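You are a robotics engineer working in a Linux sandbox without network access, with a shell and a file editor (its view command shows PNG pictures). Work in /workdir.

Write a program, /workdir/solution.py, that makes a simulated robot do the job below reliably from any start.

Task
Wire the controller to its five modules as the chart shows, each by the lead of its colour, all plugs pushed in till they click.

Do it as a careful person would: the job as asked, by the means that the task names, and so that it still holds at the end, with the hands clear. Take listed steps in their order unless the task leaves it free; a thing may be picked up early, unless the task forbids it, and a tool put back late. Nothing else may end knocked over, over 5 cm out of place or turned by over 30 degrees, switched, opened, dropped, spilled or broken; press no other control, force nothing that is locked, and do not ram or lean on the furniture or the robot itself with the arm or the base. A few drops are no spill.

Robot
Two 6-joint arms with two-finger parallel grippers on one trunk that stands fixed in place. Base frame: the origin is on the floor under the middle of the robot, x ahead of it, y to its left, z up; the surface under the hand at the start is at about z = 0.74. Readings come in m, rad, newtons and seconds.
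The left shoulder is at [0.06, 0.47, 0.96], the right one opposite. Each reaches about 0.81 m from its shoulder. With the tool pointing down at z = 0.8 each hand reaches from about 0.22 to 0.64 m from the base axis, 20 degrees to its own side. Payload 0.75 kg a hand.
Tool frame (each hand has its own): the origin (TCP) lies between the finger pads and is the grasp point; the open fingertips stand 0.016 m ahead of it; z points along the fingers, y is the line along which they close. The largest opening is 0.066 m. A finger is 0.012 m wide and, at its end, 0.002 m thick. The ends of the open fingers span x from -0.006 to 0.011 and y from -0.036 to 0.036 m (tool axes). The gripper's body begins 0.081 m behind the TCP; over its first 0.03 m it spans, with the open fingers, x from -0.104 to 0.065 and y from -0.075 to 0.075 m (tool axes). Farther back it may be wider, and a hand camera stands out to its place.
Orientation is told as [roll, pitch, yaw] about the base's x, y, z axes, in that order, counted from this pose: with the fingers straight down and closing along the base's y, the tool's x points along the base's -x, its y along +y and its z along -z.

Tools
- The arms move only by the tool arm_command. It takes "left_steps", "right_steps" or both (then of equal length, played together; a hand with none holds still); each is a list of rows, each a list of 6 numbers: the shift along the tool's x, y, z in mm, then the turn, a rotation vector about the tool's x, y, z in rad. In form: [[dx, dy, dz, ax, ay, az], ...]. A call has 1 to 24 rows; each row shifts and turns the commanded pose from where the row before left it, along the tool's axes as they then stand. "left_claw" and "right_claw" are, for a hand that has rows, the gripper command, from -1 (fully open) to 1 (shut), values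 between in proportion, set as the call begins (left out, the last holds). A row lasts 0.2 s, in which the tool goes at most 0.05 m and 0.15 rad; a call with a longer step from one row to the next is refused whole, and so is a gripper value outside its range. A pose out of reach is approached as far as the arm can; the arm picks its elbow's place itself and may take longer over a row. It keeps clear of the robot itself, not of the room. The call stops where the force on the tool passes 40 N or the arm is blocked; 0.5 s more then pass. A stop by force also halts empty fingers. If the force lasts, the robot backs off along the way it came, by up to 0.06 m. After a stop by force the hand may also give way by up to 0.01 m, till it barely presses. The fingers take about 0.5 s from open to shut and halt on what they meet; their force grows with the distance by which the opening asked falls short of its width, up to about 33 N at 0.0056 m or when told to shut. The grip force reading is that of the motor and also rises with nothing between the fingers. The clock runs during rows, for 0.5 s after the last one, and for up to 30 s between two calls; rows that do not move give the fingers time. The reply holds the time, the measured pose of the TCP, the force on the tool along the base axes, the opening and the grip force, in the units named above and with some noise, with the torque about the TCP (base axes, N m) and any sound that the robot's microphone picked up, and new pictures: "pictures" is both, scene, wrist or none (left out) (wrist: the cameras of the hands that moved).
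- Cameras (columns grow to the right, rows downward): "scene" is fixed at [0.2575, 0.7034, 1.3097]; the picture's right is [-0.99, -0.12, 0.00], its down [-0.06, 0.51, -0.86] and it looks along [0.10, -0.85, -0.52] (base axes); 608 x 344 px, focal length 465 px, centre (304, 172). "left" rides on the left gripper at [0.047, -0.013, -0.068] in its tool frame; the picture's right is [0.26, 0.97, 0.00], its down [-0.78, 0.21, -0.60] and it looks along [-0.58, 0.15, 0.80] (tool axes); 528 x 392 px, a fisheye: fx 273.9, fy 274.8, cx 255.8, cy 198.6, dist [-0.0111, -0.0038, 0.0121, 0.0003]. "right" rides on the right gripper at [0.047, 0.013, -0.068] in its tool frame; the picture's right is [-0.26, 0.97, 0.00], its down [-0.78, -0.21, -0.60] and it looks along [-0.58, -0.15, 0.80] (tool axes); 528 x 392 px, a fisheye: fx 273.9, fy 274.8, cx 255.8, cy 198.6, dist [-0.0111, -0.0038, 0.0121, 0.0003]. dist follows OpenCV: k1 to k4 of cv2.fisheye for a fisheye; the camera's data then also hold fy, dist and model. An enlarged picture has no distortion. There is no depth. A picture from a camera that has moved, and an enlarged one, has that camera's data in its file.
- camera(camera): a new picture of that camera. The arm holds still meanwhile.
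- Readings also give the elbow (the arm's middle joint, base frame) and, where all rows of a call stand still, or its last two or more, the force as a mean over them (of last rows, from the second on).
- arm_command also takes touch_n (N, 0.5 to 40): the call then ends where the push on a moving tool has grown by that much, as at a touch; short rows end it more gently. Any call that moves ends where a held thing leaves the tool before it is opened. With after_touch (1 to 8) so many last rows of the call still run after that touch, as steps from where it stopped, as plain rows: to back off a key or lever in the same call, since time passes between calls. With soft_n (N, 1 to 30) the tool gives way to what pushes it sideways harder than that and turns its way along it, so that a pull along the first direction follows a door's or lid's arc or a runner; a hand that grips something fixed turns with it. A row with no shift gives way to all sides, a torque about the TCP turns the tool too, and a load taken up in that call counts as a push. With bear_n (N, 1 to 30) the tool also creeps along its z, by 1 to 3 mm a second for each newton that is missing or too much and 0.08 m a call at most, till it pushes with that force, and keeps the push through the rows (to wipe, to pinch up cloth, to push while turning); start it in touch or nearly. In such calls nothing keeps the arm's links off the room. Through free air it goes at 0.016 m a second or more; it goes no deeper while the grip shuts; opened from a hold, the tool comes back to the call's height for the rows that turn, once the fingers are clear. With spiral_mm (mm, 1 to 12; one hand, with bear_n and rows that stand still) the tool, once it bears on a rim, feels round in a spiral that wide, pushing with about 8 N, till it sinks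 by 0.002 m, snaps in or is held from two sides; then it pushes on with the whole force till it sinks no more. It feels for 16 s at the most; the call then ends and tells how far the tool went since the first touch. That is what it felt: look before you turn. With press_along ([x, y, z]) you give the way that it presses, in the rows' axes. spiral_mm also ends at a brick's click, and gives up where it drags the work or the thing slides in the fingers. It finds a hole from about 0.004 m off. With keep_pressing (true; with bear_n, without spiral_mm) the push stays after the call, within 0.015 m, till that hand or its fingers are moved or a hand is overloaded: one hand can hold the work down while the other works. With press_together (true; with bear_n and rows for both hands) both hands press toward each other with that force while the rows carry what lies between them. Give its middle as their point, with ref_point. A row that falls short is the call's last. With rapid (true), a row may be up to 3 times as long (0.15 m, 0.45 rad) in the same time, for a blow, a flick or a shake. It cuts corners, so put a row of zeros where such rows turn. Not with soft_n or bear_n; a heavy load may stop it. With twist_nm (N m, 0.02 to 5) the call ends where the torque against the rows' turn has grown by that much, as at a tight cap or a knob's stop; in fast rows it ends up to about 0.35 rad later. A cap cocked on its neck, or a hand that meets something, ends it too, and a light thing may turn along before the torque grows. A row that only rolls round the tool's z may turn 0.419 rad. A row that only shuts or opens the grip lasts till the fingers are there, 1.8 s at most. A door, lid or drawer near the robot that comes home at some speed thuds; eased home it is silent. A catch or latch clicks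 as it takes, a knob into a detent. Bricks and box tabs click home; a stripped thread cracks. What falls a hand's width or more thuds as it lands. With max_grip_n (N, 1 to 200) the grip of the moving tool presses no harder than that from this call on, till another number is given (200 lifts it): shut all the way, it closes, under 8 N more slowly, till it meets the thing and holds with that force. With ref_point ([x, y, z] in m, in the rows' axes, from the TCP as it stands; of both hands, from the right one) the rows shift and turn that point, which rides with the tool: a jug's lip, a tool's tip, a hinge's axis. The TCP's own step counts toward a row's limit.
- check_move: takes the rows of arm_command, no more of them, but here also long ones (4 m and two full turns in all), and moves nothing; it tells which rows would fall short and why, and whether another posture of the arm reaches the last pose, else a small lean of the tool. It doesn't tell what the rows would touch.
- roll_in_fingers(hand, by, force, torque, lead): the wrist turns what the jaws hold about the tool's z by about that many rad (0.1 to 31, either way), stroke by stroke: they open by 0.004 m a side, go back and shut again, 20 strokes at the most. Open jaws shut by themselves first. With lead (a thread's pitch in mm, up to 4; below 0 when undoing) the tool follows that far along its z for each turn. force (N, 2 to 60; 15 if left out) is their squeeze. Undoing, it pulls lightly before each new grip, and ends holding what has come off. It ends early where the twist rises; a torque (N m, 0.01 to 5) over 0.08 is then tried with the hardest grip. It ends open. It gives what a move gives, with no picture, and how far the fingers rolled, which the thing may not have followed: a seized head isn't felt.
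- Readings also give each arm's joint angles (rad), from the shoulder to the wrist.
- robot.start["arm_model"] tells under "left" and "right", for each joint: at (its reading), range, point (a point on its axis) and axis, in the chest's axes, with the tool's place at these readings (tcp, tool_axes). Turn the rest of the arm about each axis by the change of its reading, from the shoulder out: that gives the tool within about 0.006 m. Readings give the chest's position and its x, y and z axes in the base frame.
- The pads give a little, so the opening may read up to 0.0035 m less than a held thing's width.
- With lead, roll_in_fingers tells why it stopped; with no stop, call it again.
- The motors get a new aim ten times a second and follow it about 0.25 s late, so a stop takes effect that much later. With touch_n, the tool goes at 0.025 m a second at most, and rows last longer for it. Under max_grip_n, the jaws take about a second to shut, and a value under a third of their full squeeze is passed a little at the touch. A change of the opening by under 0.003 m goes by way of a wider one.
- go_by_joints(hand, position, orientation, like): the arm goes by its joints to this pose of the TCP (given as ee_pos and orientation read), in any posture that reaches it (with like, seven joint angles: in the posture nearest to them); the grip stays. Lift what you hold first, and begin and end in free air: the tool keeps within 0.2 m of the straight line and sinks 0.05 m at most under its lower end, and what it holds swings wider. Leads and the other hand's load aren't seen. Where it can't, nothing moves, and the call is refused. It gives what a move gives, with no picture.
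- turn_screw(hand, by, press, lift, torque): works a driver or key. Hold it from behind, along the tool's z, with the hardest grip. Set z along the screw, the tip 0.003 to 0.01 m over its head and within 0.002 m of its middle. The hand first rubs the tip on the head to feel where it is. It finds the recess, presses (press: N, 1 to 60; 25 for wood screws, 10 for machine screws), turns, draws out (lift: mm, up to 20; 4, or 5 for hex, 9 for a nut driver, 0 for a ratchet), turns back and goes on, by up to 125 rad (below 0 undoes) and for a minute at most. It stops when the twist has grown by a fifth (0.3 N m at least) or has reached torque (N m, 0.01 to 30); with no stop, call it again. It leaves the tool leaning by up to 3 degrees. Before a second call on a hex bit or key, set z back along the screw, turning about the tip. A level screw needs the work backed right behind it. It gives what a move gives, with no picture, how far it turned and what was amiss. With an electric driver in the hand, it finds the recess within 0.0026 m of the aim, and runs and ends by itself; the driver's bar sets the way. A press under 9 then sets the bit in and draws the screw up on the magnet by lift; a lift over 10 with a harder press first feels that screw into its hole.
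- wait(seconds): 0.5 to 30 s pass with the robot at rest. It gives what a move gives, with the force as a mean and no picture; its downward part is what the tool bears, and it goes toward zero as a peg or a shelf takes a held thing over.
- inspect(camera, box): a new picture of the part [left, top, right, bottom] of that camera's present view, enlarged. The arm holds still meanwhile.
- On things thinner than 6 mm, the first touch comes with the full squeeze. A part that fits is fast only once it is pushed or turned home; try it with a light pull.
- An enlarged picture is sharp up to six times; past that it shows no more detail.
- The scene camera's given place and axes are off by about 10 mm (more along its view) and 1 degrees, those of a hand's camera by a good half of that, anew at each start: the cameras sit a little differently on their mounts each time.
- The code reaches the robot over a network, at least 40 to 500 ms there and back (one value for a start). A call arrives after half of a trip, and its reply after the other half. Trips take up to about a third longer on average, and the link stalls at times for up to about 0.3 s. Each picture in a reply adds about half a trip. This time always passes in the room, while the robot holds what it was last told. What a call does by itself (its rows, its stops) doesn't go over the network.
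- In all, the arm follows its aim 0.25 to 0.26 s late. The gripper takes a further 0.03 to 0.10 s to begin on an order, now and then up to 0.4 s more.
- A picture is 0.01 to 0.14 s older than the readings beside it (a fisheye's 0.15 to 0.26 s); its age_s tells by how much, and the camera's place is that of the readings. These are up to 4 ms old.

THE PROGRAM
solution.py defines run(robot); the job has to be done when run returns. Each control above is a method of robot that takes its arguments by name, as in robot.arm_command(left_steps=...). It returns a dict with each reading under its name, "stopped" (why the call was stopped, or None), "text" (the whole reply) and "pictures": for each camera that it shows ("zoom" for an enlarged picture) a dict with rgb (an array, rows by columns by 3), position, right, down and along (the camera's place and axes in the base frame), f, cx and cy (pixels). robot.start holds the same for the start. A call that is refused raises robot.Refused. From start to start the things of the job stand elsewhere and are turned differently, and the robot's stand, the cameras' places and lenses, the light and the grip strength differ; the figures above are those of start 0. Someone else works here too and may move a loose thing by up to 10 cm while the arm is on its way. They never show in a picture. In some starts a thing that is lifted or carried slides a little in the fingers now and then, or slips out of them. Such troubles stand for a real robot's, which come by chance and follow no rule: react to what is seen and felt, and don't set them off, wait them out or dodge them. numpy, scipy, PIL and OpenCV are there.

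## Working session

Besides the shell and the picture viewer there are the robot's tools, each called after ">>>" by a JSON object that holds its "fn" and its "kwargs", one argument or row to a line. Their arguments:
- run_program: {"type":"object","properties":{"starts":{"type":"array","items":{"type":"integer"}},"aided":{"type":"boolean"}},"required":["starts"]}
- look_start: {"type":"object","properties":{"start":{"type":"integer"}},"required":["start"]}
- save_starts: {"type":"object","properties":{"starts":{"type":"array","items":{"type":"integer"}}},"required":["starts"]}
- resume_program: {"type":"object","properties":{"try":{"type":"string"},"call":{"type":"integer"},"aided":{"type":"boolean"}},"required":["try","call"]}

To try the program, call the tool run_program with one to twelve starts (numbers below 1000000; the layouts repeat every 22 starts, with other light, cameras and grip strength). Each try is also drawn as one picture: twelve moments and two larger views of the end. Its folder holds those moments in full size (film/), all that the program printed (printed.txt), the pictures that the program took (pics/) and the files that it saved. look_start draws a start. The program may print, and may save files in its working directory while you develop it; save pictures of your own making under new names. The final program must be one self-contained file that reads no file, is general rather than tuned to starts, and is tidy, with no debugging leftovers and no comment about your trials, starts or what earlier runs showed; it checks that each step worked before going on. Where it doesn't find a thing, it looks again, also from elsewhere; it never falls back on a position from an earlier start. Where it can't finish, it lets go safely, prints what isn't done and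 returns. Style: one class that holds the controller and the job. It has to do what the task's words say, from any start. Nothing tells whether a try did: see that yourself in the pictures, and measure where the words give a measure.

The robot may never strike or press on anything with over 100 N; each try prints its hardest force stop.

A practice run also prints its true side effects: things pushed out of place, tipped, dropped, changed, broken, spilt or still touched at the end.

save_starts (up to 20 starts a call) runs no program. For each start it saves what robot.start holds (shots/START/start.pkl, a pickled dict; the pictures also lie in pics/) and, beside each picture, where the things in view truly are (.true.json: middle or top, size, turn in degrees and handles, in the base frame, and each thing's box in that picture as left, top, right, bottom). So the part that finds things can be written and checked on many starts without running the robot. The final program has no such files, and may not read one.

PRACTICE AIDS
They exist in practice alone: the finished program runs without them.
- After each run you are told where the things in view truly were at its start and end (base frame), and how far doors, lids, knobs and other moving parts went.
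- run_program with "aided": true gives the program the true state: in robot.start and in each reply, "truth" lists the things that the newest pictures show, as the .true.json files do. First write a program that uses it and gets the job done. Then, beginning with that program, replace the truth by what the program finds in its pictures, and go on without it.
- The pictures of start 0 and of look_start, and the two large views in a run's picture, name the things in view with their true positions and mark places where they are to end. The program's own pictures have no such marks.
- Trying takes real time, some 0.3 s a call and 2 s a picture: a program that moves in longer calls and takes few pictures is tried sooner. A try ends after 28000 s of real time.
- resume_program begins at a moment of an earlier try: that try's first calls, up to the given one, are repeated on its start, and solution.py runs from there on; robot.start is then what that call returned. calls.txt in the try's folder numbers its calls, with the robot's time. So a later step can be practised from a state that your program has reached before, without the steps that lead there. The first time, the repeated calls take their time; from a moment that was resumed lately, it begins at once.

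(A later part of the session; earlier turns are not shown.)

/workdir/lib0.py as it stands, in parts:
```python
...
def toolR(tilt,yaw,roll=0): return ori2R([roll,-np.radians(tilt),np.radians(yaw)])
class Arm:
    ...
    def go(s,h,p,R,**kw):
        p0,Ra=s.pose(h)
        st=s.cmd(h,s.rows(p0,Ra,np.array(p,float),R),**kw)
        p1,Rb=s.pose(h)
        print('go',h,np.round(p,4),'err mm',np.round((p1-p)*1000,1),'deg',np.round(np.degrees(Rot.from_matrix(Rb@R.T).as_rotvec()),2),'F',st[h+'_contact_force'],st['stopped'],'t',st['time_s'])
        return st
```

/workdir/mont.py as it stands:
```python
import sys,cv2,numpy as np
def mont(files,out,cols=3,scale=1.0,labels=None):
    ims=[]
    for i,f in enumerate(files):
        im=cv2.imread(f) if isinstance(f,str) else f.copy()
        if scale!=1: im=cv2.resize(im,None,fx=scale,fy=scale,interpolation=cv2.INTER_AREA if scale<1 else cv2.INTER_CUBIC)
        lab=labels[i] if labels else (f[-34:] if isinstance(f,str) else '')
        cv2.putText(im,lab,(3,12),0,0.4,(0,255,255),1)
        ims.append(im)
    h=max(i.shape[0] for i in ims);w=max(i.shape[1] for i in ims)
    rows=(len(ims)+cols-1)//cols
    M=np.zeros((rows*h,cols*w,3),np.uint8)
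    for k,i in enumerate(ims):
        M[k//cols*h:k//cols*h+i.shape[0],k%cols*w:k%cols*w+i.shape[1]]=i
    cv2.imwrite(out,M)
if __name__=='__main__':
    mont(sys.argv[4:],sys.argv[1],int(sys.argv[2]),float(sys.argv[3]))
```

```bash
cd /workdir; ls -R runs/004_start19; cut -c1-400 runs/004_start19/printed.txt; cat runs/004_start19/calls.txt | cut -c1-200
```

```text
runs/004_start19:
calls.txt
film
film.png
pics
printed.txt
solution.py

runs/004_start19/film:
00_0s.png
01_0s.png
02_5s.png
03_5s.png
04_5s.png
05_11s.png
06_11s.png
07_13s.png
08_13s.png
09_13s.png
10_15s.png
11_15s.png

runs/004_start19/pics:
000_left.json
000_left.png
000_right.json
000_right.png
000_scene.json
000_scene.png
001_zoom.json
001_zoom.png
002_zoom.json
002_zoom.png
003_zoom.json
003_zoom.png
005_right.json
005_right.png
005_scene.json
005_scene.png
011_right.json
011_right.png
011_scene.json
011_scene.png
012_zoom.json
012_zoom.png
013_right.json
013_right.png
013_scene.json
013_scene.png
014_right.json
014_right.png
[{'name': 'green lead', 'centre': [0.297, 0.035, 0.743], 'corners': [[0.228, 0.041, 0.742], [0.237, -0.005, 0.742], [0.39, 0.034, 0.747], [0.375, 0.086, 0.747]], 'top_z': 0.747}, {'name': 'green plug', 'centre': [0.396, 0.092, 0.747], 'size': [0.015, 0.015, 0.05], 'yaw': -74.0, 'tilt': 90, 'foot_top_z': [0.74, 0.755]}, {'name': 'green plug', 'centre': [0.412, 0.041, 0.747], 'size': [0.015, 0.015, 
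2.29 times; it has an f, cx and cy of its own
{'position': array([ 0.0848, -0.7965,  1.1001]), 'right': array([ 0.8921, -0.4518,  0.    ]), 'down': array([-0.1237, -0.2443, -0.9618]), 'along': array([ 0.4346,  0.858 , -0.2739]), 'f': 1083.8, 'cx': 152.6, 'cy': 50.5, 'age_s': 0.032}
go left [0.33 0.35 1.  ] err mm [ 2.   0.6 -0.2] deg [-0.52  0.11  0.23] F [3.7, -2.2, 1.5] None t 2.9
time_s: 2.9
left_ee_pos: [0.332, 0.3506, 0.9998]
left_orientation: [-0.009, 0.002, 0.004]
left_contact_force: [3.7, -2.2, 1.5]
left_torque: [0.04, 0.05, 0.05]
left_opening: 0.0659
left_gripper_force: 0.1
left_joint angles: [0.408, -0.183, 0.0, 1.976, 0.009, 1.346, 0.41]
left_elbow: [0.0639, 0.468, 1.2662]
right_ee_pos: [0.3525, -0.2251, 1.0199]
right_orientation: [-0.014, 0.014, -0.005]
right_contact_force: [0.6, 0.1, 0.6]
right_torque: [0.04, 0.04, 0.03]
right_opening: 0.0659
right_gripper_force: 0.1
right_joint angles: [0.698, 0.093, 0.0, 1.59, -0.002, 1.478, 0.703]
right_elbow: [0.1273, -0.414, 1.253]
left joints allow a turn about the tool's z of: [3.316, -2.618]
chest position: [0.0001, 0.0, 0.96]
chest axes: [[1.0, 0.0, 0.0], [0.0, 1.0, 0.0], [0.0, 0.0, 1.0]]
go right [ 0.4  -0.15  0.88] err mm [ 2.6 -1.8  6.9] deg [ 0.59 -0.09 -0.57] F [-0.7, 1.0, 1.7] None t 4.6
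time_s: 4.6
left_ee_pos: [0.3315, 0.3505, 0.999]
left_orientation: [-0.009, 0.002, 0.004]
left_contact_force: [3.7, -3.0, 1.3]
left_torque: [0.04, 0.05, 0.06]
left_opening: 0.0659
left_gripper_force: 0.1
left_joint angles: [0.408, -0.183, 0.0, 1.979, 0.009, 1.344, 0.408]
left_elbow: [0.063, 0.4691, 1.2659]
right_ee_pos: [0.4026, -0.1518, 0.8869]
right_orientation: [0.012, -0.525, -0.016]
right_contact_force: [-0.7, 1.0, 1.7]
right_torque: [-0.01, 0.05, 0.02]
right_opening: 0.0659
right_gripper_force: 0.1
right_joint angles: [0.918, 0.318, 0.0, 1.843, -0.627, 0.744, 1.347]
right_elbow: [0.1511, -0.3509, 1.226]
right joints allow a turn about the tool's z of: [1.571, -4.363]
chest position: [0.0001, 0.0, 0.96]
chest axes: [[1.0, 0.0, 0.0], [0.0, 1.0, 0.0], [0.0, 0.0, 1.0]]
[ 0.4035 -0.1514  0.8861] [0.009, -0.53, -0.009] 5.7
[ 0.4034 -0.1514  0.8859] [0.009, -0.53, -0.009] 6.5
[ 0.4032 -0.1515  0.8857] [0.007, -0.53, -0.009] 7.5
go right [ 0.4  -0.15  0.88] err mm [ 1.  -0.2  1.5] deg [ 0.35 -0.2   0.03] F [1.0, 0.6, 2.5] None t 8.3
go right [ 0.4  -0.15  0.88] err mm [-1.  -1.7 -2.3] deg [-0.35  0.38 -0.31] F [-1.3, -2.0, 1.1] None t 9.2
go right [ 0.47 -0.15  0.8 ] err mm [-8.9  2.  -2.1] deg [-0.6   0.61 -0.05] F [-3.9, -2.9, 0.9] None t 10.5
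2.39 times; it has an f, cx and cy of its own
{'position': array([ 0.3875, -0.1338,  0.8331]), 'right': array([0.2222, 0.9677, 0.1187]), 'down': array([ 0.3801, -0.1982,  0.9035]), 'along': array([ 0.8979, -0.1556, -0.4118]), 'f': 654.6, 'cx': 263.1, 'cy': 259.8, 'age_s': 0.176, 'rgb': (528, 528, 3)}
time_s: 12.7
left_ee_pos: [0.3307, 0.3512, 0.9988]
left_orientation: [-0.009, 0.002, 0.002]
left_contact_force: [2.7, -3.0, -0.2]
left_mean force: [3.1, -1.85, 0.22]
left_torque: [0.01, -0.01, 0.06]
left_opening: 0.0659
left_gripper_force: 0.0
left_joint angles: [0.407, -0.187, 0.0, 1.983, 0.01, 1.344, 0.407]
left_elbow: [0.063, 0.4691, 1.2659]
right_ee_pos: [0.4625, -0.1457, 0.7974]
right_orientation: [-0.003, -0.517, 0.009]
right_contact_force: [-1.2, -0.5, 1.6]
right_mean force: [-2.31, -1.79, 1.23]
right_torque: [-0.03, -0.01, -0.13]
right_opening: 0.0
right_gripper_force: 18.9
right_joint angles: [0.819, 0.611, 0.0, 1.689, -0.705, 0.588, 1.354]
right_elbow: [0.2111, -0.309, 1.1709]
right joints allow a turn about the tool's z of: [1.571, -4.363]
chest position: [0.0001, 0.0, 0.96]
chest axes: [[1.0, 0.0, 0.0], [0.0, 1.0, 0.0], [0.0, 0.0, 1.0]]
time_s: 14.4
left_ee_pos: [0.3306, 0.3513, 0.9988]
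left_orientation: [-0.009, 0.002, 0.002]
left_contact_force: [2.8, -1.6, 0.1]
left_mean force: [2.77, -1.7, 0.23]
left_torque: [0.01, 0.0, 0.05]
left_opening: 0.0659
left_gripper_force: 0.0
left_joint angles: [0.407, -0.187, 0.0, 1.983, 0.01, 1.344, 0.407]
left_elbow: [0.063, 0.4691, 1.2659]
right_ee_pos: [0.4626, -0.1459, 0.7973]
right_orientation: [-0.005, -0.517, 0.009]
right_contact_force: [-2.0, -2.3, 1.2]
right_mean force: [-2.42, -2.16, 1.04]
right_torque: [0.08, -0.01, 0.04]
right_opening: 0.0329
right_gripper_force: 0.0
right_joint angles: [0.817, 0.613, 0.0, 1.689, -0.705, 0.59, 1.354]
right_elbow: [0.2111, -0.309, 1.1709]
right joints allow a turn about the tool's z of: [1.571, -4.363]
chest position: [0.0001, 0.0, 0.96]
chest axes: [[1.0, 0.0, 0.0], [0.0, 1.0, 0.0], [0.0, 0.0, 1.0]]
{'stopped': None, 'text': 'right hand would fall short: row 6, 7, 8, 9, 10, 11, 12 (row 6: joint 2 at its end (1 is at the shoulder); short by 0.039 m and 0.0 rad; no clear posture reaches the last pose from here)', 'right hand would fall short': 'row 6, 7, 8, 9, 10, 11, 12 (row 6: joint 2 at its end (1 is at the shoulder); short by 0.039 m and 0.0 rad; no clear posture reaches the last pose from 
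1 0.1 s inspect
2 0.4 s inspect
3 0.7 s inspect
4 2.9 s arm_command
5 4.6 s arm_command
6 5.7 s arm_command
7 6.5 s arm_command
8 7.5 s arm_command
9 8.3 s arm_command
10 9.2 s arm_command
11 10.5 s arm_command
12 10.9 s inspect
13 12.7 s arm_command
14 14.4 s arm_command
15 14.7 s check_move
```

View /workdir/runs/004_start19/film.png

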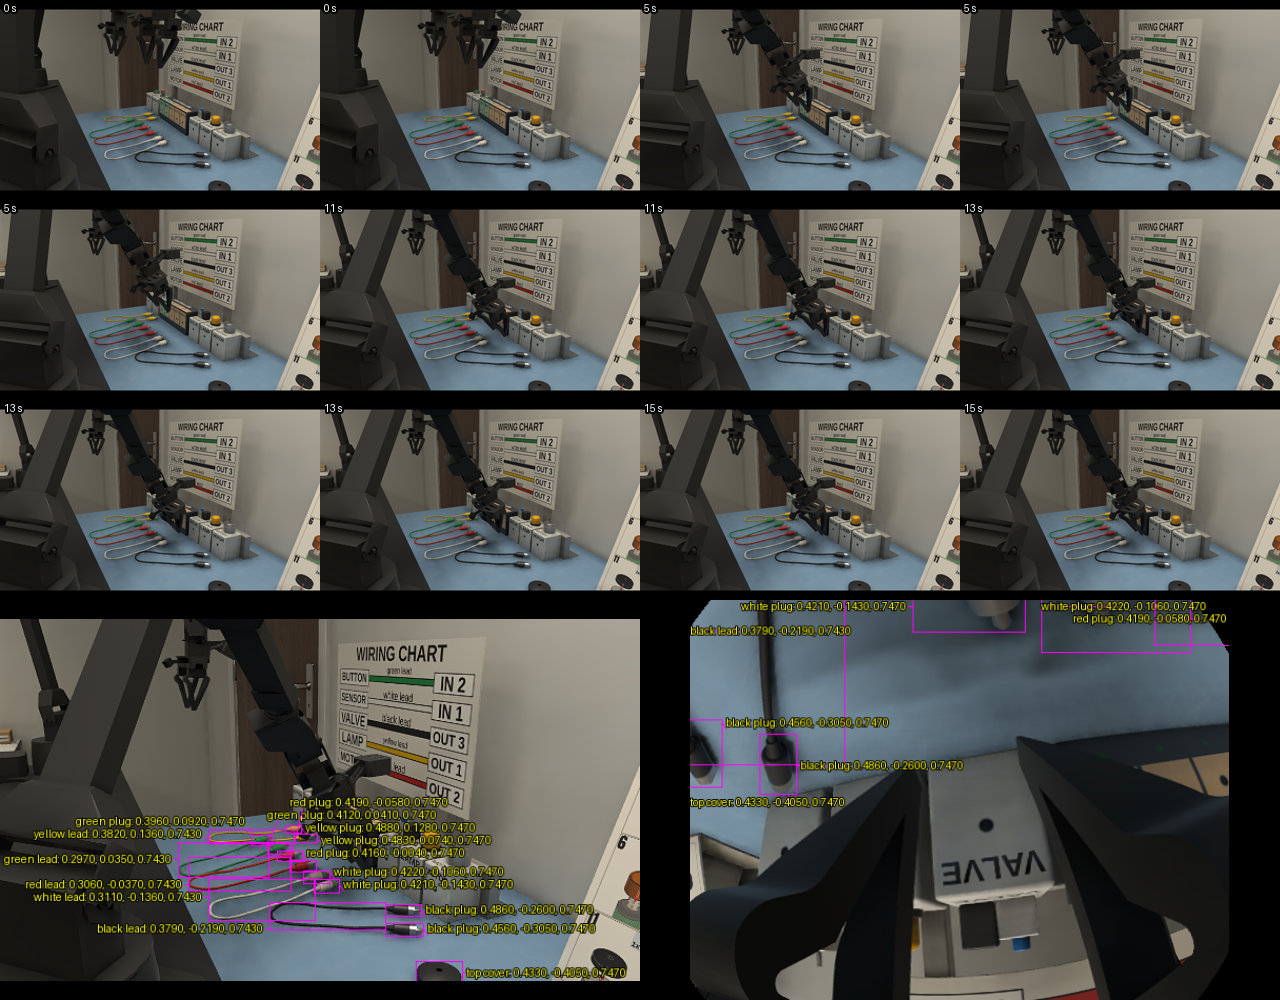

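```bash
cd /workdir; P=runs/004_start19/pics; python3 mont.py tmp/m.png 3 1 $P/001_zoom.png $P/002_zoom.png $P/003_zoom.png $P/005_right.png $P/011_right.png $P/012_zoom.png $P/013_right.png $P/014_right.png $P/011_scene.png; cat $P/011_right.json $P/012_zoom.json
```

```text
{"position": [0.3869, -0.1344, 0.8336], "right": [0.2241, 0.9675, 0.1172], "down": [0.3808, -0.1976, 0.9033], "along": [0.8971, -0.1578, -0.4128], "f": 273.9, "cx": 255.8, "cy": 198.6, "fy": 274.8, "dist": [-0.0111, -0.0038, 0.0121, 0.0003], "model": "fisheye", "age_s": 0.162}{"position": [0.3875, -0.1338, 0.8331], "right": [0.2222, 0.9677, 0.1187], "down": [0.3801, -0.1982, 0.9035], "along": [0.8979, -0.1556, -0.4118], "f": 654.6, "cx": 263.1, "cy": 259.8, "age_s": 0.176}
```

View /workdir/tmp/m.png

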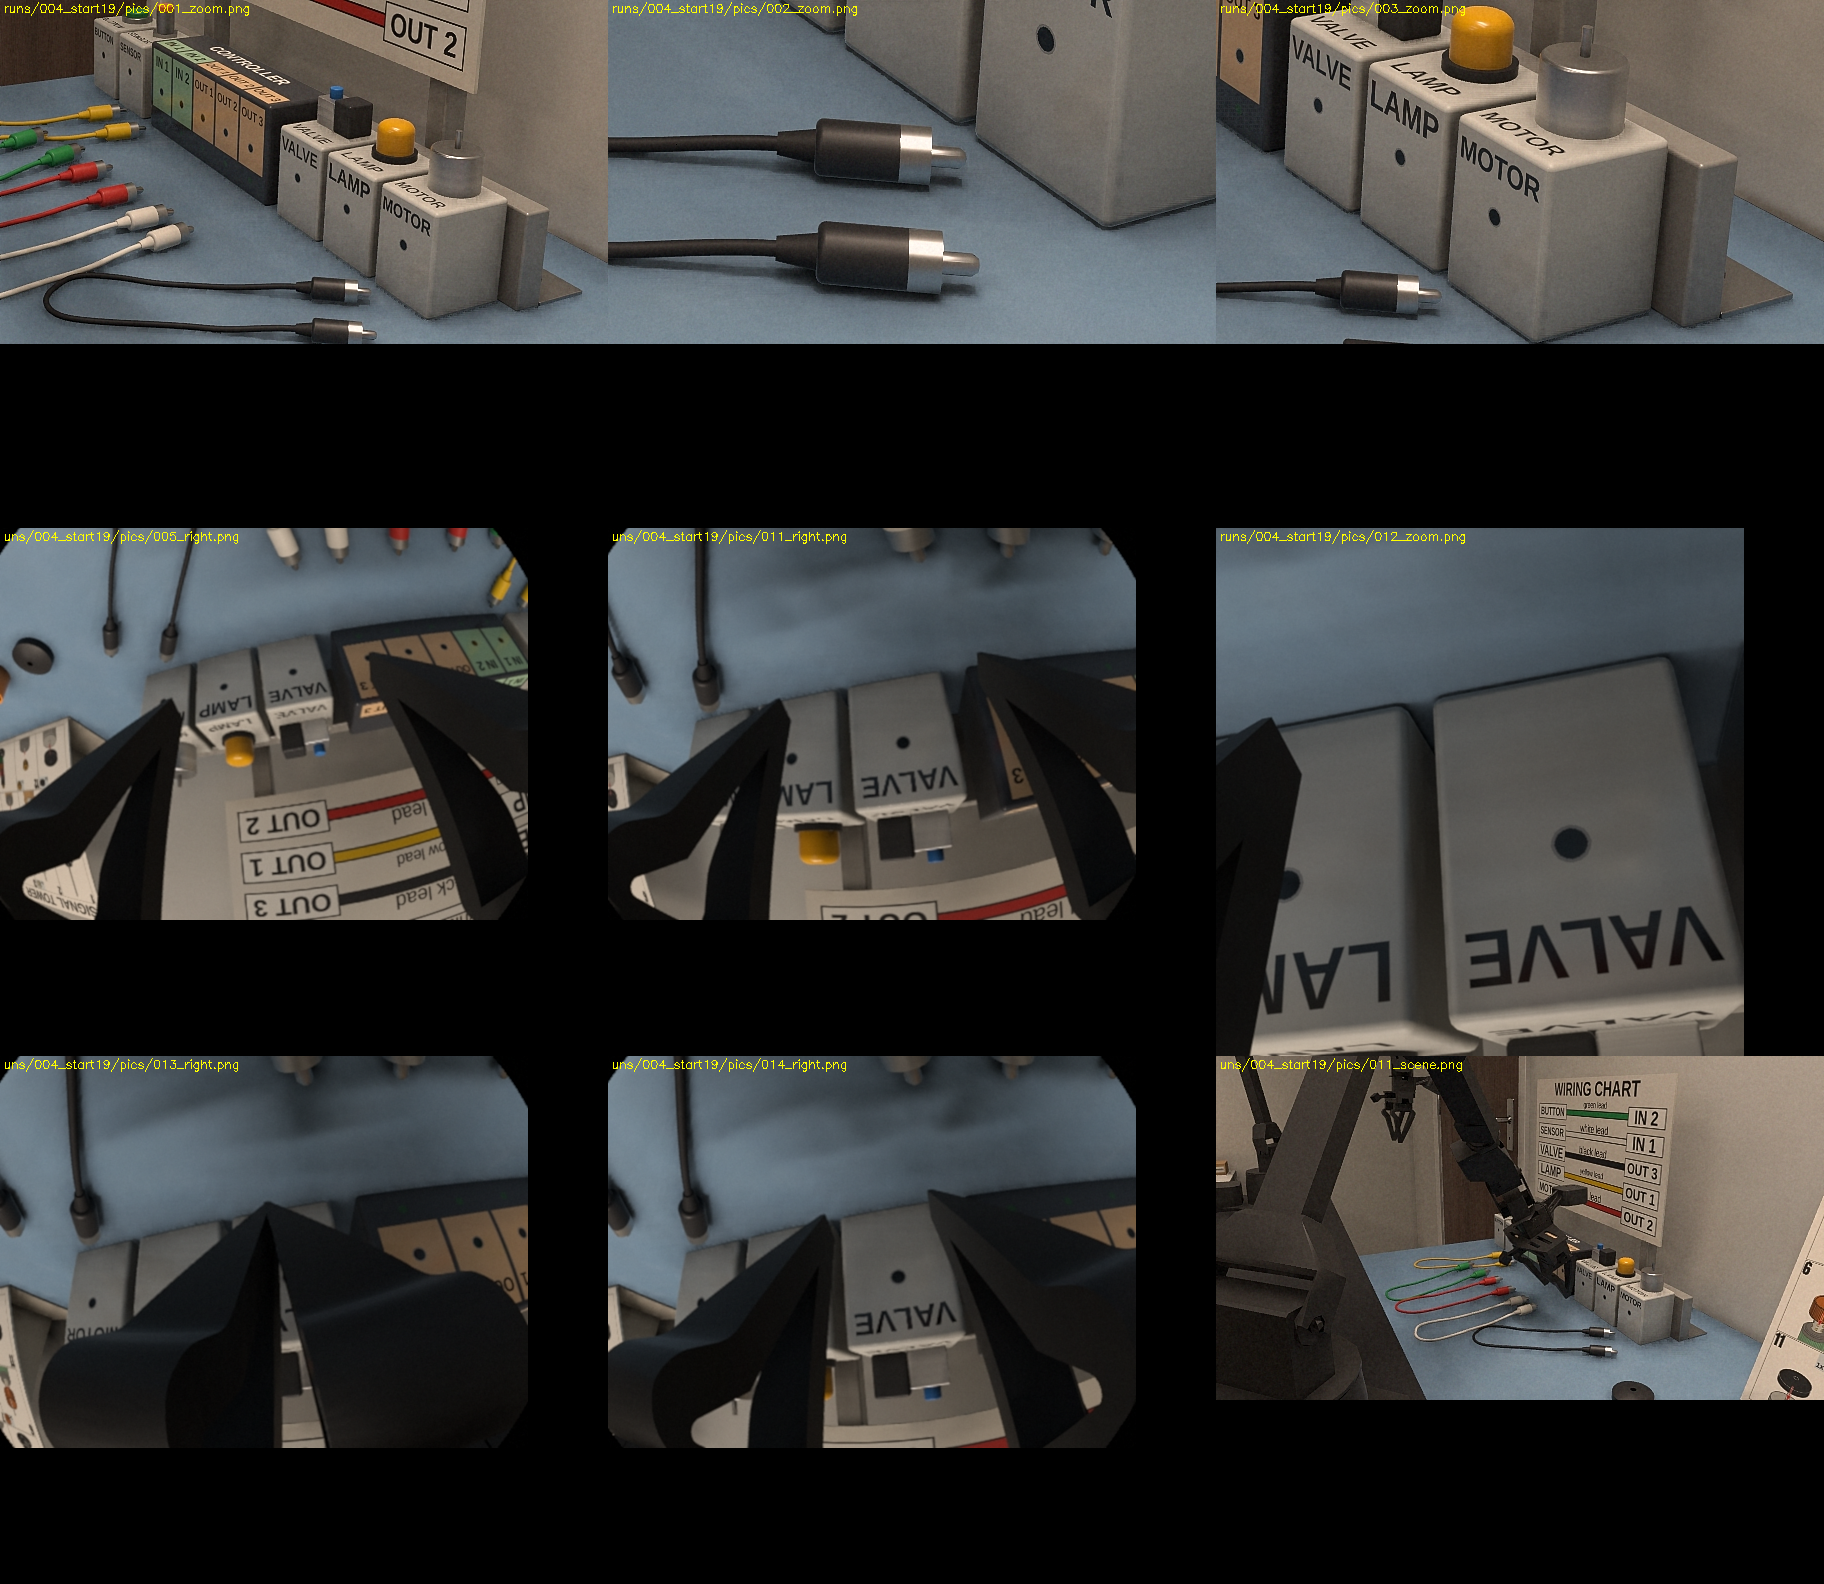

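```bash
cd /workdir; cat > kin.py <<'E'
import numpy as np,pickle
from lib0 import *
class Kin:
    def __init__(s,m):
        idx=[0,1,3,4,5,6]
        s.at=np.array(m['at'])[idx]; s.rng=np.array(m['range'])[idx]
        s.pt=np.array(m['point'])[idx]+[0,0,0.96]; s.ax=np.array(m['axis'])[idx]; s.ax/=np.linalg.norm(s.ax,axis=1)[:,None]
        s.tcp=np.array(m['tcp'])+[0,0,0.96]; s.R=Rot.from_matrix(np.array(m['tool_axes']).T).as_matrix()
    def fk(s,q):
        R=np.eye(3);t=np.zeros(3);P=[];A=[]
        for i in range(6):
            p=R@s.pt[i]+t;a=R@s.ax[i];P.append(p);A.append(a)
            Q=cv2.Rodrigues(a*(q[i]-s.at[i]))[0]
            R=Q@R;t=Q@(t-p)+p
        x=R@s.tcp+t;P=np.array(P);A=np.array(A)
        return x,R@s.R,np.vstack([np.cross(A,x-P).T,A.T]),P
    def ik(s,p,R,q=None):
        q=s.at.copy() if q is None else q.copy()
        for i in range(100):
            x,Q,J,_=s.fk(q)
            e=np.r_[p-x,Rot.from_matrix(R@Q.T).as_rotvec()]
            if np.linalg.norm(e)<1e-5:break
            d=J.T@np.linalg.solve(J@J.T+1e-4*np.eye(6),e)
            q=np.clip(q+d*min(1,0.3/np.abs(d).max()),s.rng[:,0],s.rng[:,1])
        return q,np.linalg.norm(e[:3]),np.linalg.norm(e[3:])
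if __name__=='__main__':
    st=pickle.load(open('shots/0/start.pkl','rb'))
    k=Kin(st['arm_model']['left'])
    np.set_printoptions(precision=2,suppress=True)
    for tilt in (20,30,40):
      for roll in (0,20,35):
        print('tilt',tilt,'roll',roll)
        for x in (0.53,):
          for y in (0.35,0.2,0.1,0.05,0,-0.05,-0.1,-0.15):
            R=Rot.from_rotvec([-np.radians(roll),0,0]).as_matrix()@toolR(tilt,0)
            q,e,a=k.ik(np.array([x,y,0.782]),R)
            print('  ',x,y,q,round(e,3),round(a,3))
E
python3 kin.py
cat lib0.py > solution.py; cat >> solution.py <<'E'
def run(robot):
    a=Arm(robot)
    a.go('left',[0.30,0.45,1.05],toolR(0,0))
    a.go('right',[0.30,-0.45,1.05],toolR(0,0))
    s=robot.camera(camera='scene')['pictures']['scene']
    def pr(P):
        d=np.array(P)-s['position']; z=d@s['along']
        return s['cx']+s['f']*(d@s['right'])/z, s['cy']+s['f']*(d@s['down'])/z
    for y in (0.22,0.04,-0.14):
        uv=np.array([pr([x,y+dy,z]) for x in (0.45,0.62) for dy in (-0.11,0.11) for z in (0.74,0.83)])
        lo=np.maximum(uv.min(0),0);hi=np.minimum(uv.max(0),[607,343])
        robot.inspect(camera='scene',box=[int(lo[0]),int(lo[1]),int(hi[0]),int(hi[1])])
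    for h,ys in (('left',(0.25,0.15,0.05)),('right',(-0.2,-0.1,0.0))):
        for y in ys:
            for x,z in ((0.36,0.9),(0.45,0.82)):
                a.go(h,[x,y,z],toolR(30,0),pictures='wrist')
                robot.inspect(camera=h,box=[110,20,430,260])
        a.go(h,[0.30,0.45*(1 if h=='left' else -1),1.05],toolR(0,0))
    for l in a.log:
        l.pop('pictures',None)
    pickle.dump(a.log,open('log.pkl','wb'))
E
```

```text
tilt 20 roll 0
   0.53 0.35 [ 0.29  0.56  1.81 -0.23  0.45  0.48] 0.0 0.0
   0.53 0.2 [ 0.59  0.72  1.49 -0.31  0.67  0.81] 0.0 0.0
   0.53 0.1 [ 0.74  0.91  1.09 -0.3   0.9   0.9 ] 0.0 0.0
   0.53 0.05 [ 0.81  1.08  0.77 -0.28  1.07  0.92] 0.0 0.0
   0.53 0 [ 0.86  1.22  0.03 -0.26  1.45  0.87] 0.143 0.212
   0.53 -0.05 [ 0.91  1.11  0.43 -0.27  1.25  0.97] 0.115 0.181
   0.53 -0.1 [ 0.96  1.1   0.33 -0.27  1.29  0.99] 0.158 0.244
   0.53 -0.15 [ 1.    1.09  0.33 -0.26  1.29  1.03] 0.177 0.261
tilt 20 roll 20
   0.53 0.35 [ 0.14  0.55  1.87  0.75  0.41 -0.45] 0.0 0.0
   0.53 0.2 [0.47 0.66 1.66 0.36 0.38 0.23] 0.0 0.0
   0.53 0.1 [0.65 0.8  1.37 0.1  0.49 0.63] 0.0 0.0
   0.53 0.05 [0.72 0.9  1.16 0.03 0.59 0.77] 0.0 0.0
   0.53 0 [ 0.79  1.04  0.88 -0.02  0.74  0.87] 0.0 0.0
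   0.53 -0.05 [ 0.85  1.22  0.33 -0.05  1.02  0.93] 0.065 0.09
   0.53 -0.1 [ 0.9   1.22  0.03 -0.07  1.16  0.97] 0.1 0.143
   0.53 -0.15 [ 0.95  1.1   0.4  -0.09  0.97  1.03] 0.157 0.223
tilt 20 roll 35
   0.53 0.35 [ 0.03  0.6   1.88  1.23  0.59 -0.9 ] 0.0 0.0
   0.53 0.2 [ 0.38  0.67  1.74  1.23  0.41 -0.59] 0.0 0.0
   0.53 0.1 [ 0.58  0.78  1.51  0.92  0.34 -0.11] 0.0 0.0
   0.53 0.05 [0.66 0.86 1.34 0.67 0.36 0.21] 0.0 0.0
   0.53 0 [0.73 0.96 1.13 0.44 0.42 0.5 ] 0.0 0.0
   0.53 -0.05 [0.8  1.11 0.82 0.26 0.55 0.73] 0.0 0.0
   0.53 -0.1 [0.86 1.22 0.37 0.14 0.77 0.9 ] 0.137 0.183
   0.53 -0.15 [0.91 1.22 0.07 0.07 0.9  1.  ] 0.125 0.169
tilt 30 roll 0
   0.53 0.35 [ 0.31  0.53  1.94 -0.74  0.23  1.  ] 0.0 0.0
   0.53 0.2 [ 0.63  0.68  1.62 -0.67  0.5   1.17] 0.0 0.0
   0.53 0.1 [ 0.79  0.86  1.25 -0.56  0.72  1.15] 0.0 0.0
   0.53 0.05 [ 0.85  1.    0.98 -0.51  0.87  1.12] 0.0 0.0
   0.53 0 [ 0.9   1.22  0.51 -0.45  1.11  1.05] 0.004 0.006
   0.53 -0.05 [ 0.95  1.22  0.03 -0.42  1.34  0.98] 0.066 0.098
   0.53 -0.1 [ 1.    1.11  0.38 -0.43  1.18  1.09] 0.156 0.238
   0.53 -0.15 [ 1.03  1.1   0.33 -0.42  1.2   1.1 ] 0.184 0.275
tilt 30 roll 20
   0.53 0.35 [ 0.16  0.53  2.    1.44  0.21 -1.11] 0.0 0.0
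   0.53 0.2 [0.52 0.63 1.78 0.09 0.12 0.53] 0.0 0.0
   0.53 0.1 [ 0.7   0.77  1.49 -0.34  0.29  1.09] 0.0 0.0
   0.53 0.05 [ 0.77  0.86  1.29 -0.35  0.4   1.15] 0.0 0.0
   0.53 0 [ 0.84  0.99  1.04 -0.34  0.55  1.17] 0.0 0.0
   0.53 -0.05 [ 0.89  1.18  0.63 -0.3   0.76  1.15] 0.0 0.0
   0.53 -0.1 [ 0.94  1.22  0.11 -0.26  1.03  1.1 ] 0.056 0.074
   0.53 -0.15 [ 0.99  1.13  0.47 -0.31  0.84  1.21] 0.145 0.204
tilt 30 roll 35
   0.53 0.35 [ 0.06  0.58  2.01  1.73  0.49 -1.36] 0.0 0.0
   0.53 0.2 [ 0.43  0.65  1.85  1.98  0.27 -1.29] 0.0 0.0
   0.53 0.1 [ 0.63  0.75  1.61  1.57  0.11 -0.73] 0.0 0.0
   0.53 0.05 [0.71 0.83 1.45 0.52 0.1  0.38] 0.0 0.0
   0.53 0 [ 0.79  0.93  1.24 -0.01  0.19  0.96] 0.0 0.0
   0.53 -0.05 [ 0.85  1.06  0.96 -0.14  0.34  1.13] 0.0 0.0
   0.53 -0.1 [ 0.9   1.22  0.51 -0.16  0.58  1.17] 0.046 0.06
   0.53 -0.15 [ 0.95  1.22  0.15 -0.16  0.77  1.18] 0.079 0.102
tilt 40 roll 0
   0.53 0.35 [ 0.34  0.53  2.05 -2.03  0.24  2.3 ] 0.0 0.0
   0.53 0.2 [ 0.67  0.67  1.73 -1.23  0.44  1.74] 0.0 0.0
   0.53 0.1 [ 0.83  0.84  1.37 -0.93  0.63  1.52] 0.0 0.0
   0.53 0.05 [ 0.89  0.96  1.12 -0.82  0.75  1.41] 0.0 0.0
   0.53 0 [ 0.94  1.14  0.76 -0.71  0.92  1.29] 0.0 0.0
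   0.53 -0.05 [ 0.99  1.22  0.03 -0.59  1.31  1.03] 0.181 0.194
   0.53 -0.1 [ 1.03  1.12  0.46 -0.64  1.07  1.23] 0.147 0.219
   0.53 -0.15 [ 1.07  1.11  0.33 -0.61  1.12  1.21] 0.199 0.296
tilt 40 roll 20
   0.53 0.35 [ 0.2   0.53  2.11 -0.49 -0.28  0.85] 0.0 0.0
   0.53 0.2 [ 0.57  0.63  1.87 -2.32  0.17  2.98] 0.0 0.0
   0.53 0.1 [ 0.75  0.77  1.57 -1.31  0.26  2.08] 0.0 0.0
   0.53 0.05 [ 0.82  0.86  1.38 -1.02  0.35  1.83] 0.0 0.0
   0.53 0 [ 0.89  0.98  1.13 -0.82  0.47  1.65] 0.0 0.0
   0.53 -0.05 [ 0.94  1.14  0.78 -0.66  0.64  1.49] 0.0 0.0
   0.53 -0.1 [ 0.99  1.22  0.03 -0.45  1.11  1.18] 0.192 0.143
   0.53 -0.15 [ 1.03  1.22  0.03 -0.48  0.99  1.27] 0.146 0.2
tilt 40 roll 35
   0.53 0.35 [ 0.09  0.58  2.12  2.31  0.54 -1.89] 0.0 0.0
   0.53 0.2 [ 0.49  0.65  1.94 -0.26 -0.34  1.  ] 0.0 0.0
   0.53 0.1 [ 0.69  0.76  1.68  0.36 -0.2   0.53] 0.0 0.0
   0.53 0.05 [ 0.77  0.83  1.51 -2.15  0.16  3.05] 0.0 0.042
   0.53 0 [ 0.84  0.93  1.3  -1.4   0.19  2.38] 0.0 0.0
   0.53 -0.05 [ 0.9   1.06  1.03 -0.92  0.3   1.92] 0.0 0.0
   0.53 -0.1 [ 0.95  1.22  0.61 -0.61  0.49  1.61] 0.028 0.036
   0.53 -0.15 [ 1.    1.22  0.03 -0.42  0.83  1.38] 0.232 0.249
```

>>> {"fn": "run_program", "kwargs": {
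  "starts": [18,1]
}}

```text
start 18: the program ran to its end; ended at 32 s after 32 calls; force stops 0; side effects: none; picture: runs/005_start18/film.png
truly, at the start (base frame, m): green lead middle [0.303, 0.22, 0.743]; green plug middle [0.418, 0.209, 0.747], turned -109.0 degrees; green plug middle [0.4, 0.157, 0.747], turned -109.0 degrees; white lead middle [0.353, -0.033, 0.743]; white plug middle [0.467, -0.022, 0.747], turned -98.0 degrees; white plug middle [0.46, -0.075, 0.747], turned -98.0 degrees; black lead middle [0.282, -0.177, 0.743]; black plug middle [0.38, -0.118, 0.747], turned -72.0 degrees; black plug middle [0.397, -0.169, 0.747], turned -72.0 degrees; yellow lead middle [0.3, 0.345, 0.743]; yellow plug middle [0.414, 0.331, 0.747], turned -110.0 degrees; yellow plug middle [0.396, 0.28, 0.747], turned -110.0 degrees; red lead middle [0.355, 0.101, 0.743]; red plug middle [0.469, 0.085, 0.747], turned -112.0 degrees; red plug middle [0.449, 0.034, 0.747], turned -112.0 degrees; top cover middle [0.433, -0.305, 0.747], turned -90.0 degrees
truly, at the end (base frame, m): green lead middle [0.303, 0.22, 0.743]; green plug middle [0.418, 0.209, 0.747], turned -109.0 degrees; green plug middle [0.4, 0.157, 0.747], turned -109.0 degrees; white lead middle [0.353, -0.033, 0.743]; white plug middle [0.467, -0.022, 0.747], turned -98.0 degrees; white plug middle [0.46, -0.075, 0.747], turned -98.0 degrees; black lead middle [0.282, -0.177, 0.743]; black plug middle [0.38, -0.118, 0.747], turned -72.0 degrees; black plug middle [0.397, -0.169, 0.747], turned -72.0 degrees; yellow lead middle [0.3, 0.345, 0.743]; yellow plug middle [0.414, 0.331, 0.747], turned -110.0 degrees; yellow plug middle [0.396, 0.28, 0.747], turned -110.0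 degrees; red lead middle [0.355, 0.101, 0.743]; red plug middle [0.469, 0.085, 0.747], turned -112.0 degrees; red plug middle [0.449, 0.034, 0.747], turned -112.0 degrees; lamp core middle [0.348, -0.465, 0.752], turned -90.0 degrees
go left [0.3  0.45 1.05] err mm [ 1.8 -1.2 -1. ] deg [-0.63  0.17  0.23] F [3.8, -0.8, 1.2] None t 2.2
go right [ 0.3  -0.45  1.05] err mm [ 0.7  1.1 -2. ] deg [ 0.8   0.06 -0.11] F [3.2, 0.9, 2.7] None t 4.6
go left [0.36 0.25 0.9 ] err mm [-2.8  4.2 -0.9] deg [0.25 0.09 0.31] F [-2.1, 2.2, 0.1] None t 7.3
go left [0.45 0.25 0.82] err mm [-1.6 -3.8  1.9] deg [ 0.44 -0.2  -0.54] F [-3.1, 1.9, 2.5] None t 9.0
go left [0.36 0.15 0.9 ] err mm [ 2.2  6.7 -9.7] deg [ 1.29  0.19 -0.46] F [0.9, -0.2, -3.6] None t 10.6
go left [0.45 0.15 0.82] err mm [-3.4 -4.4  9.2] deg [-1.19 -0.04  0.92] F [-3.0, 3.2, 1.2] None t 12.1
go left [0.36 0.05 0.9 ] err mm [  2.7   1.4 -10.3] deg [ 1.04 -0.04 -0.83] F [0.2, 1.2, -1.4] None t 13.7
go left [0.45 0.05 0.82] err mm [-1.9  0.2 12. ] deg [-0.69 -0.32  0.57] F [-3.5, 5.2, 1.4] None t 15.2
go left [0.3  0.45 1.05] err mm [  3.1  -0.6 -11.4] deg [-1.2   0.8   0.12] F [0.9, -0.9, -2.6] None t 18.4
go right [ 0.36 -0.2   0.9 ] err mm [-1.7 -6.5 -1. ] deg [-0.6   0.09 -0.17] F [-2.0, -2.1, 0.5] None t 20.7
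go right [ 0.45 -0.2   0.82] err mm [-0.8  3.6  1.7] deg [-0.2   0.09  0.17] F [-3.3, -3.3, 1.6] None t 22.3
go right [ 0.36 -0.1   0.9 ] err mm [  1.8  -3.  -11.8] deg [-1.29  0.31  0.23] F [1.8, 1.1, -3.0] None t 24.2
go right [ 0.45 -0.1   0.82] err mm [ 0.6  3.  11.1] deg [ 1.04 -0.2  -0.31] F [-4.5, -4.2, 1.0] None t 25.6
go right [0.36 0.   0.9 ] err mm [ 1.9 -0.7 -1. ] deg [ 0.   -0.6   0.69] F [-3.3, -6.0, -1.2] None t 27.3
go right [0.45 0.   0.82] err mm [-2.9 -0.7  1.4] deg [-0.35  0.09 -0.72] F [-4.5, -7.7, 1.1] None t 28.7
go right [ 0.3  -0.45  1.05] err mm [  2.    1.4 -12.2] deg [ 1.09  0.92 -0.01] F [-0.9, 0.6, -3.8] None t 32.4

start 1: the program ran to its end; ended at 42 s after 32 calls; force stops 0; side effects: none; picture: runs/005_start1/film.png
truly, at the start (base frame, m): green lead middle [0.325, 0.248, 0.743]; green plug middle [0.442, 0.254, 0.747], turned -107.0 degrees; green plug middle [0.426, 0.202, 0.747], turned -107.0 degrees; white lead middle [0.341, 0.014, 0.743]; white plug middle [0.452, 0.044, 0.747], turned -88.0 degrees; white plug middle [0.453, -0.01, 0.747], turned -88.0 degrees; black lead middle [0.378, -0.131, 0.743]; black plug middle [0.466, -0.056, 0.747], turned -63.0 degrees; black plug middle [0.49, -0.104, 0.747], turned -63.0 degrees; yellow lead middle [0.27, 0.353, 0.743]; yellow plug middle [0.383, 0.333, 0.747], turned -114.0 degrees; yellow plug middle [0.362, 0.283, 0.747], turned -114.0 degrees; red lead middle [0.359, 0.168, 0.743]; red plug middle [0.472, 0.145, 0.747], turned -115.0 degrees; red plug middle [0.449, 0.096, 0.747], turned -115.0 degrees; divider disc middle [0.348, -0.28, 0.747], turned -90.0 degrees
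truly, at the end (base frame, m): green lead middle [0.325, 0.248, 0.743]; green plug middle [0.442, 0.254, 0.747], turned -107.0 degrees; green plug middle [0.426, 0.202, 0.747], turned -107.0 degrees; white lead middle [0.341, 0.014, 0.743]; white plug middle [0.452, 0.044, 0.747], turned -88.0 degrees; white plug middle [0.453, -0.01, 0.747], turned -88.0 degrees; black lead middle [0.378, -0.131, 0.743]; black plug middle [0.466, -0.056, 0.747], turned -63.0 degrees; black plug middle [0.49, -0.104, 0.747], turned -63.0 degrees; yellow lead middle [0.27, 0.353, 0.743]; yellow plug middle [0.383, 0.333, 0.747], turned -114.0 degrees; yellow plug middle [0.362, 0.283, 0.747], turned -114.0 degrees; red lead middle [0.359, 0.168, 0.743]; red plug middle [0.472, 0.145, 0.747], turned -115.0 degrees; red plug middle [0.449, 0.096, 0.747], turned -115.0 degrees; lamp core middle [0.348, -0.415, 0.752], turned -90.0 degrees
go left [0.3  0.45 1.05] err mm [ 3.2 -4.   2.2] deg [-0.11 -0.29 -0.11] F [3.7, -1.6, 1.8] None t 1.5
go right [ 0.3  -0.45  1.05] err mm [ 0.4  1.4 -1.4] deg [ 0.4   0.29 -0.29] F [3.7, 0.8, 1.7] None t 4.5
go left [0.36 0.25 0.9 ] err mm [-1.   9.5  0.6] deg [0.35 0.09 0.2 ] F [-0.8, 1.6, 0.2] None t 8.8
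go left [0.45 0.25 0.82] err mm [-3.4 -2.9 -2. ] deg [ 0.6   0.09 -0.46] F [-3.1, 1.4, 1.6] None t 11.2
go left [0.36 0.15 0.9 ] err mm [ 1.4  2.1 -9.5] deg [ 1.2   0.31 -0.12] F [0.3, 0.0, -3.6] None t 13.4
go left [0.45 0.15 0.82] err mm [-0.3 -2.8 11.8] deg [-1.19 -0.32  0.63] F [-4.4, 3.9, 1.3] None t 15.6
go left [0.36 0.05 0.9 ] err mm [ 1.9  1.5 -9.9] deg [ 0.94 -0.09 -0.66] F [-0.4, 2.3, -1.6] None t 17.9
go left [0.45 0.05 0.82] err mm [0.8 1.6 9. ] deg [-0.79 -0.09  0.74] F [-3.9, 5.5, 1.5] None t 20.0
go left [0.3  0.45 1.05] err mm [ 1.  -2.4 -7.5] deg [-0.69  0.8  -0.11] F [-0.7, -0.1, -3.5] None t 23.9
go right [ 0.36 -0.2   0.9 ] err mm [-2.6 -5.6  2.3] deg [-0.15  0.26  0.03] F [-2.6, -4.1, 0.6] None t 26.3
go right [ 0.45 -0.2   0.82] err mm [-2.6  3.6  0. ] deg [-0.15 -0.02  0.03] F [-4.3, -3.7, 2.3] None t 28.6
go right [ 0.36 -0.1   0.9 ] err mm [ 4.1 -4.9 -9.8] deg [-1.64  0.07  0.55] F [-0.7, 0.2, -2.4] None t 30.9
go right [ 0.45 -0.1   0.82] err mm [-1.   3.4 11.5] deg [ 1.38 -0.38 -0.28] F [-4.1, -4.3, 1.6] None t 33.2
go right [0.36 0.   0.9 ] err mm [ 2.2 -2.6 -1.3] deg [-0.1  -0.2   0.23] F [-2.7, -6.8, -0.2] None t 35.5
go right [0.45 0.   0.82] err mm [-1.5  1.4  1.5] deg [-0.35  0.09 -0.31] F [-4.2, -8.8, 1.1] None t 37.6
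go right [ 0.3  -0.45  1.05] err mm [  0.    3.3 -13.3] deg [1.09 0.92 0.16] F [-0.4, 0.7, -2.4] None t 41.9
```

```bash
cd /workdir; P=runs/005_start18/pics; ls $P | tr '\n' ' '; python3 mont.py tmp/m.png 3 1 $(ls $P/*zoom.png | head -12)
```

```text
000_left.json 000_left.png 000_right.json 000_right.png 000_scene.json 000_scene.png 003_scene.json 003_scene.png 004_zoom.json 004_zoom.png 005_zoom.json 005_zoom.png 006_zoom.json 006_zoom.png 007_left.json 007_left.png 008_zoom.json 008_zoom.png 009_left.json 009_left.png 010_zoom.json 010_zoom.png 011_left.json 011_left.png 013_zoom.json 013_zoom.png 014_left.json 014_left.png 015_zoom.json 015_zoom.png 016_left.json 016_left.png 017_zoom.json 017_zoom.png 018_left.json 018_left.png 019_zoom.json 019_zoom.png 022_right.json 022_right.png 023_zoom.json 023_zoom.png 024_right.json 024_right.png 025_zoom.json 025_zoom.png 026_right.json 026_right.png 028_zoom.json 028_zoom.png 029_right.json 029_right.png 030_zoom.json 030_zoom.png 031_right.json 031_right.png 032_zoom.json 032_zoom.png 033_right.json 033_right.png 034_zoom.json 034_zoom.png 
```

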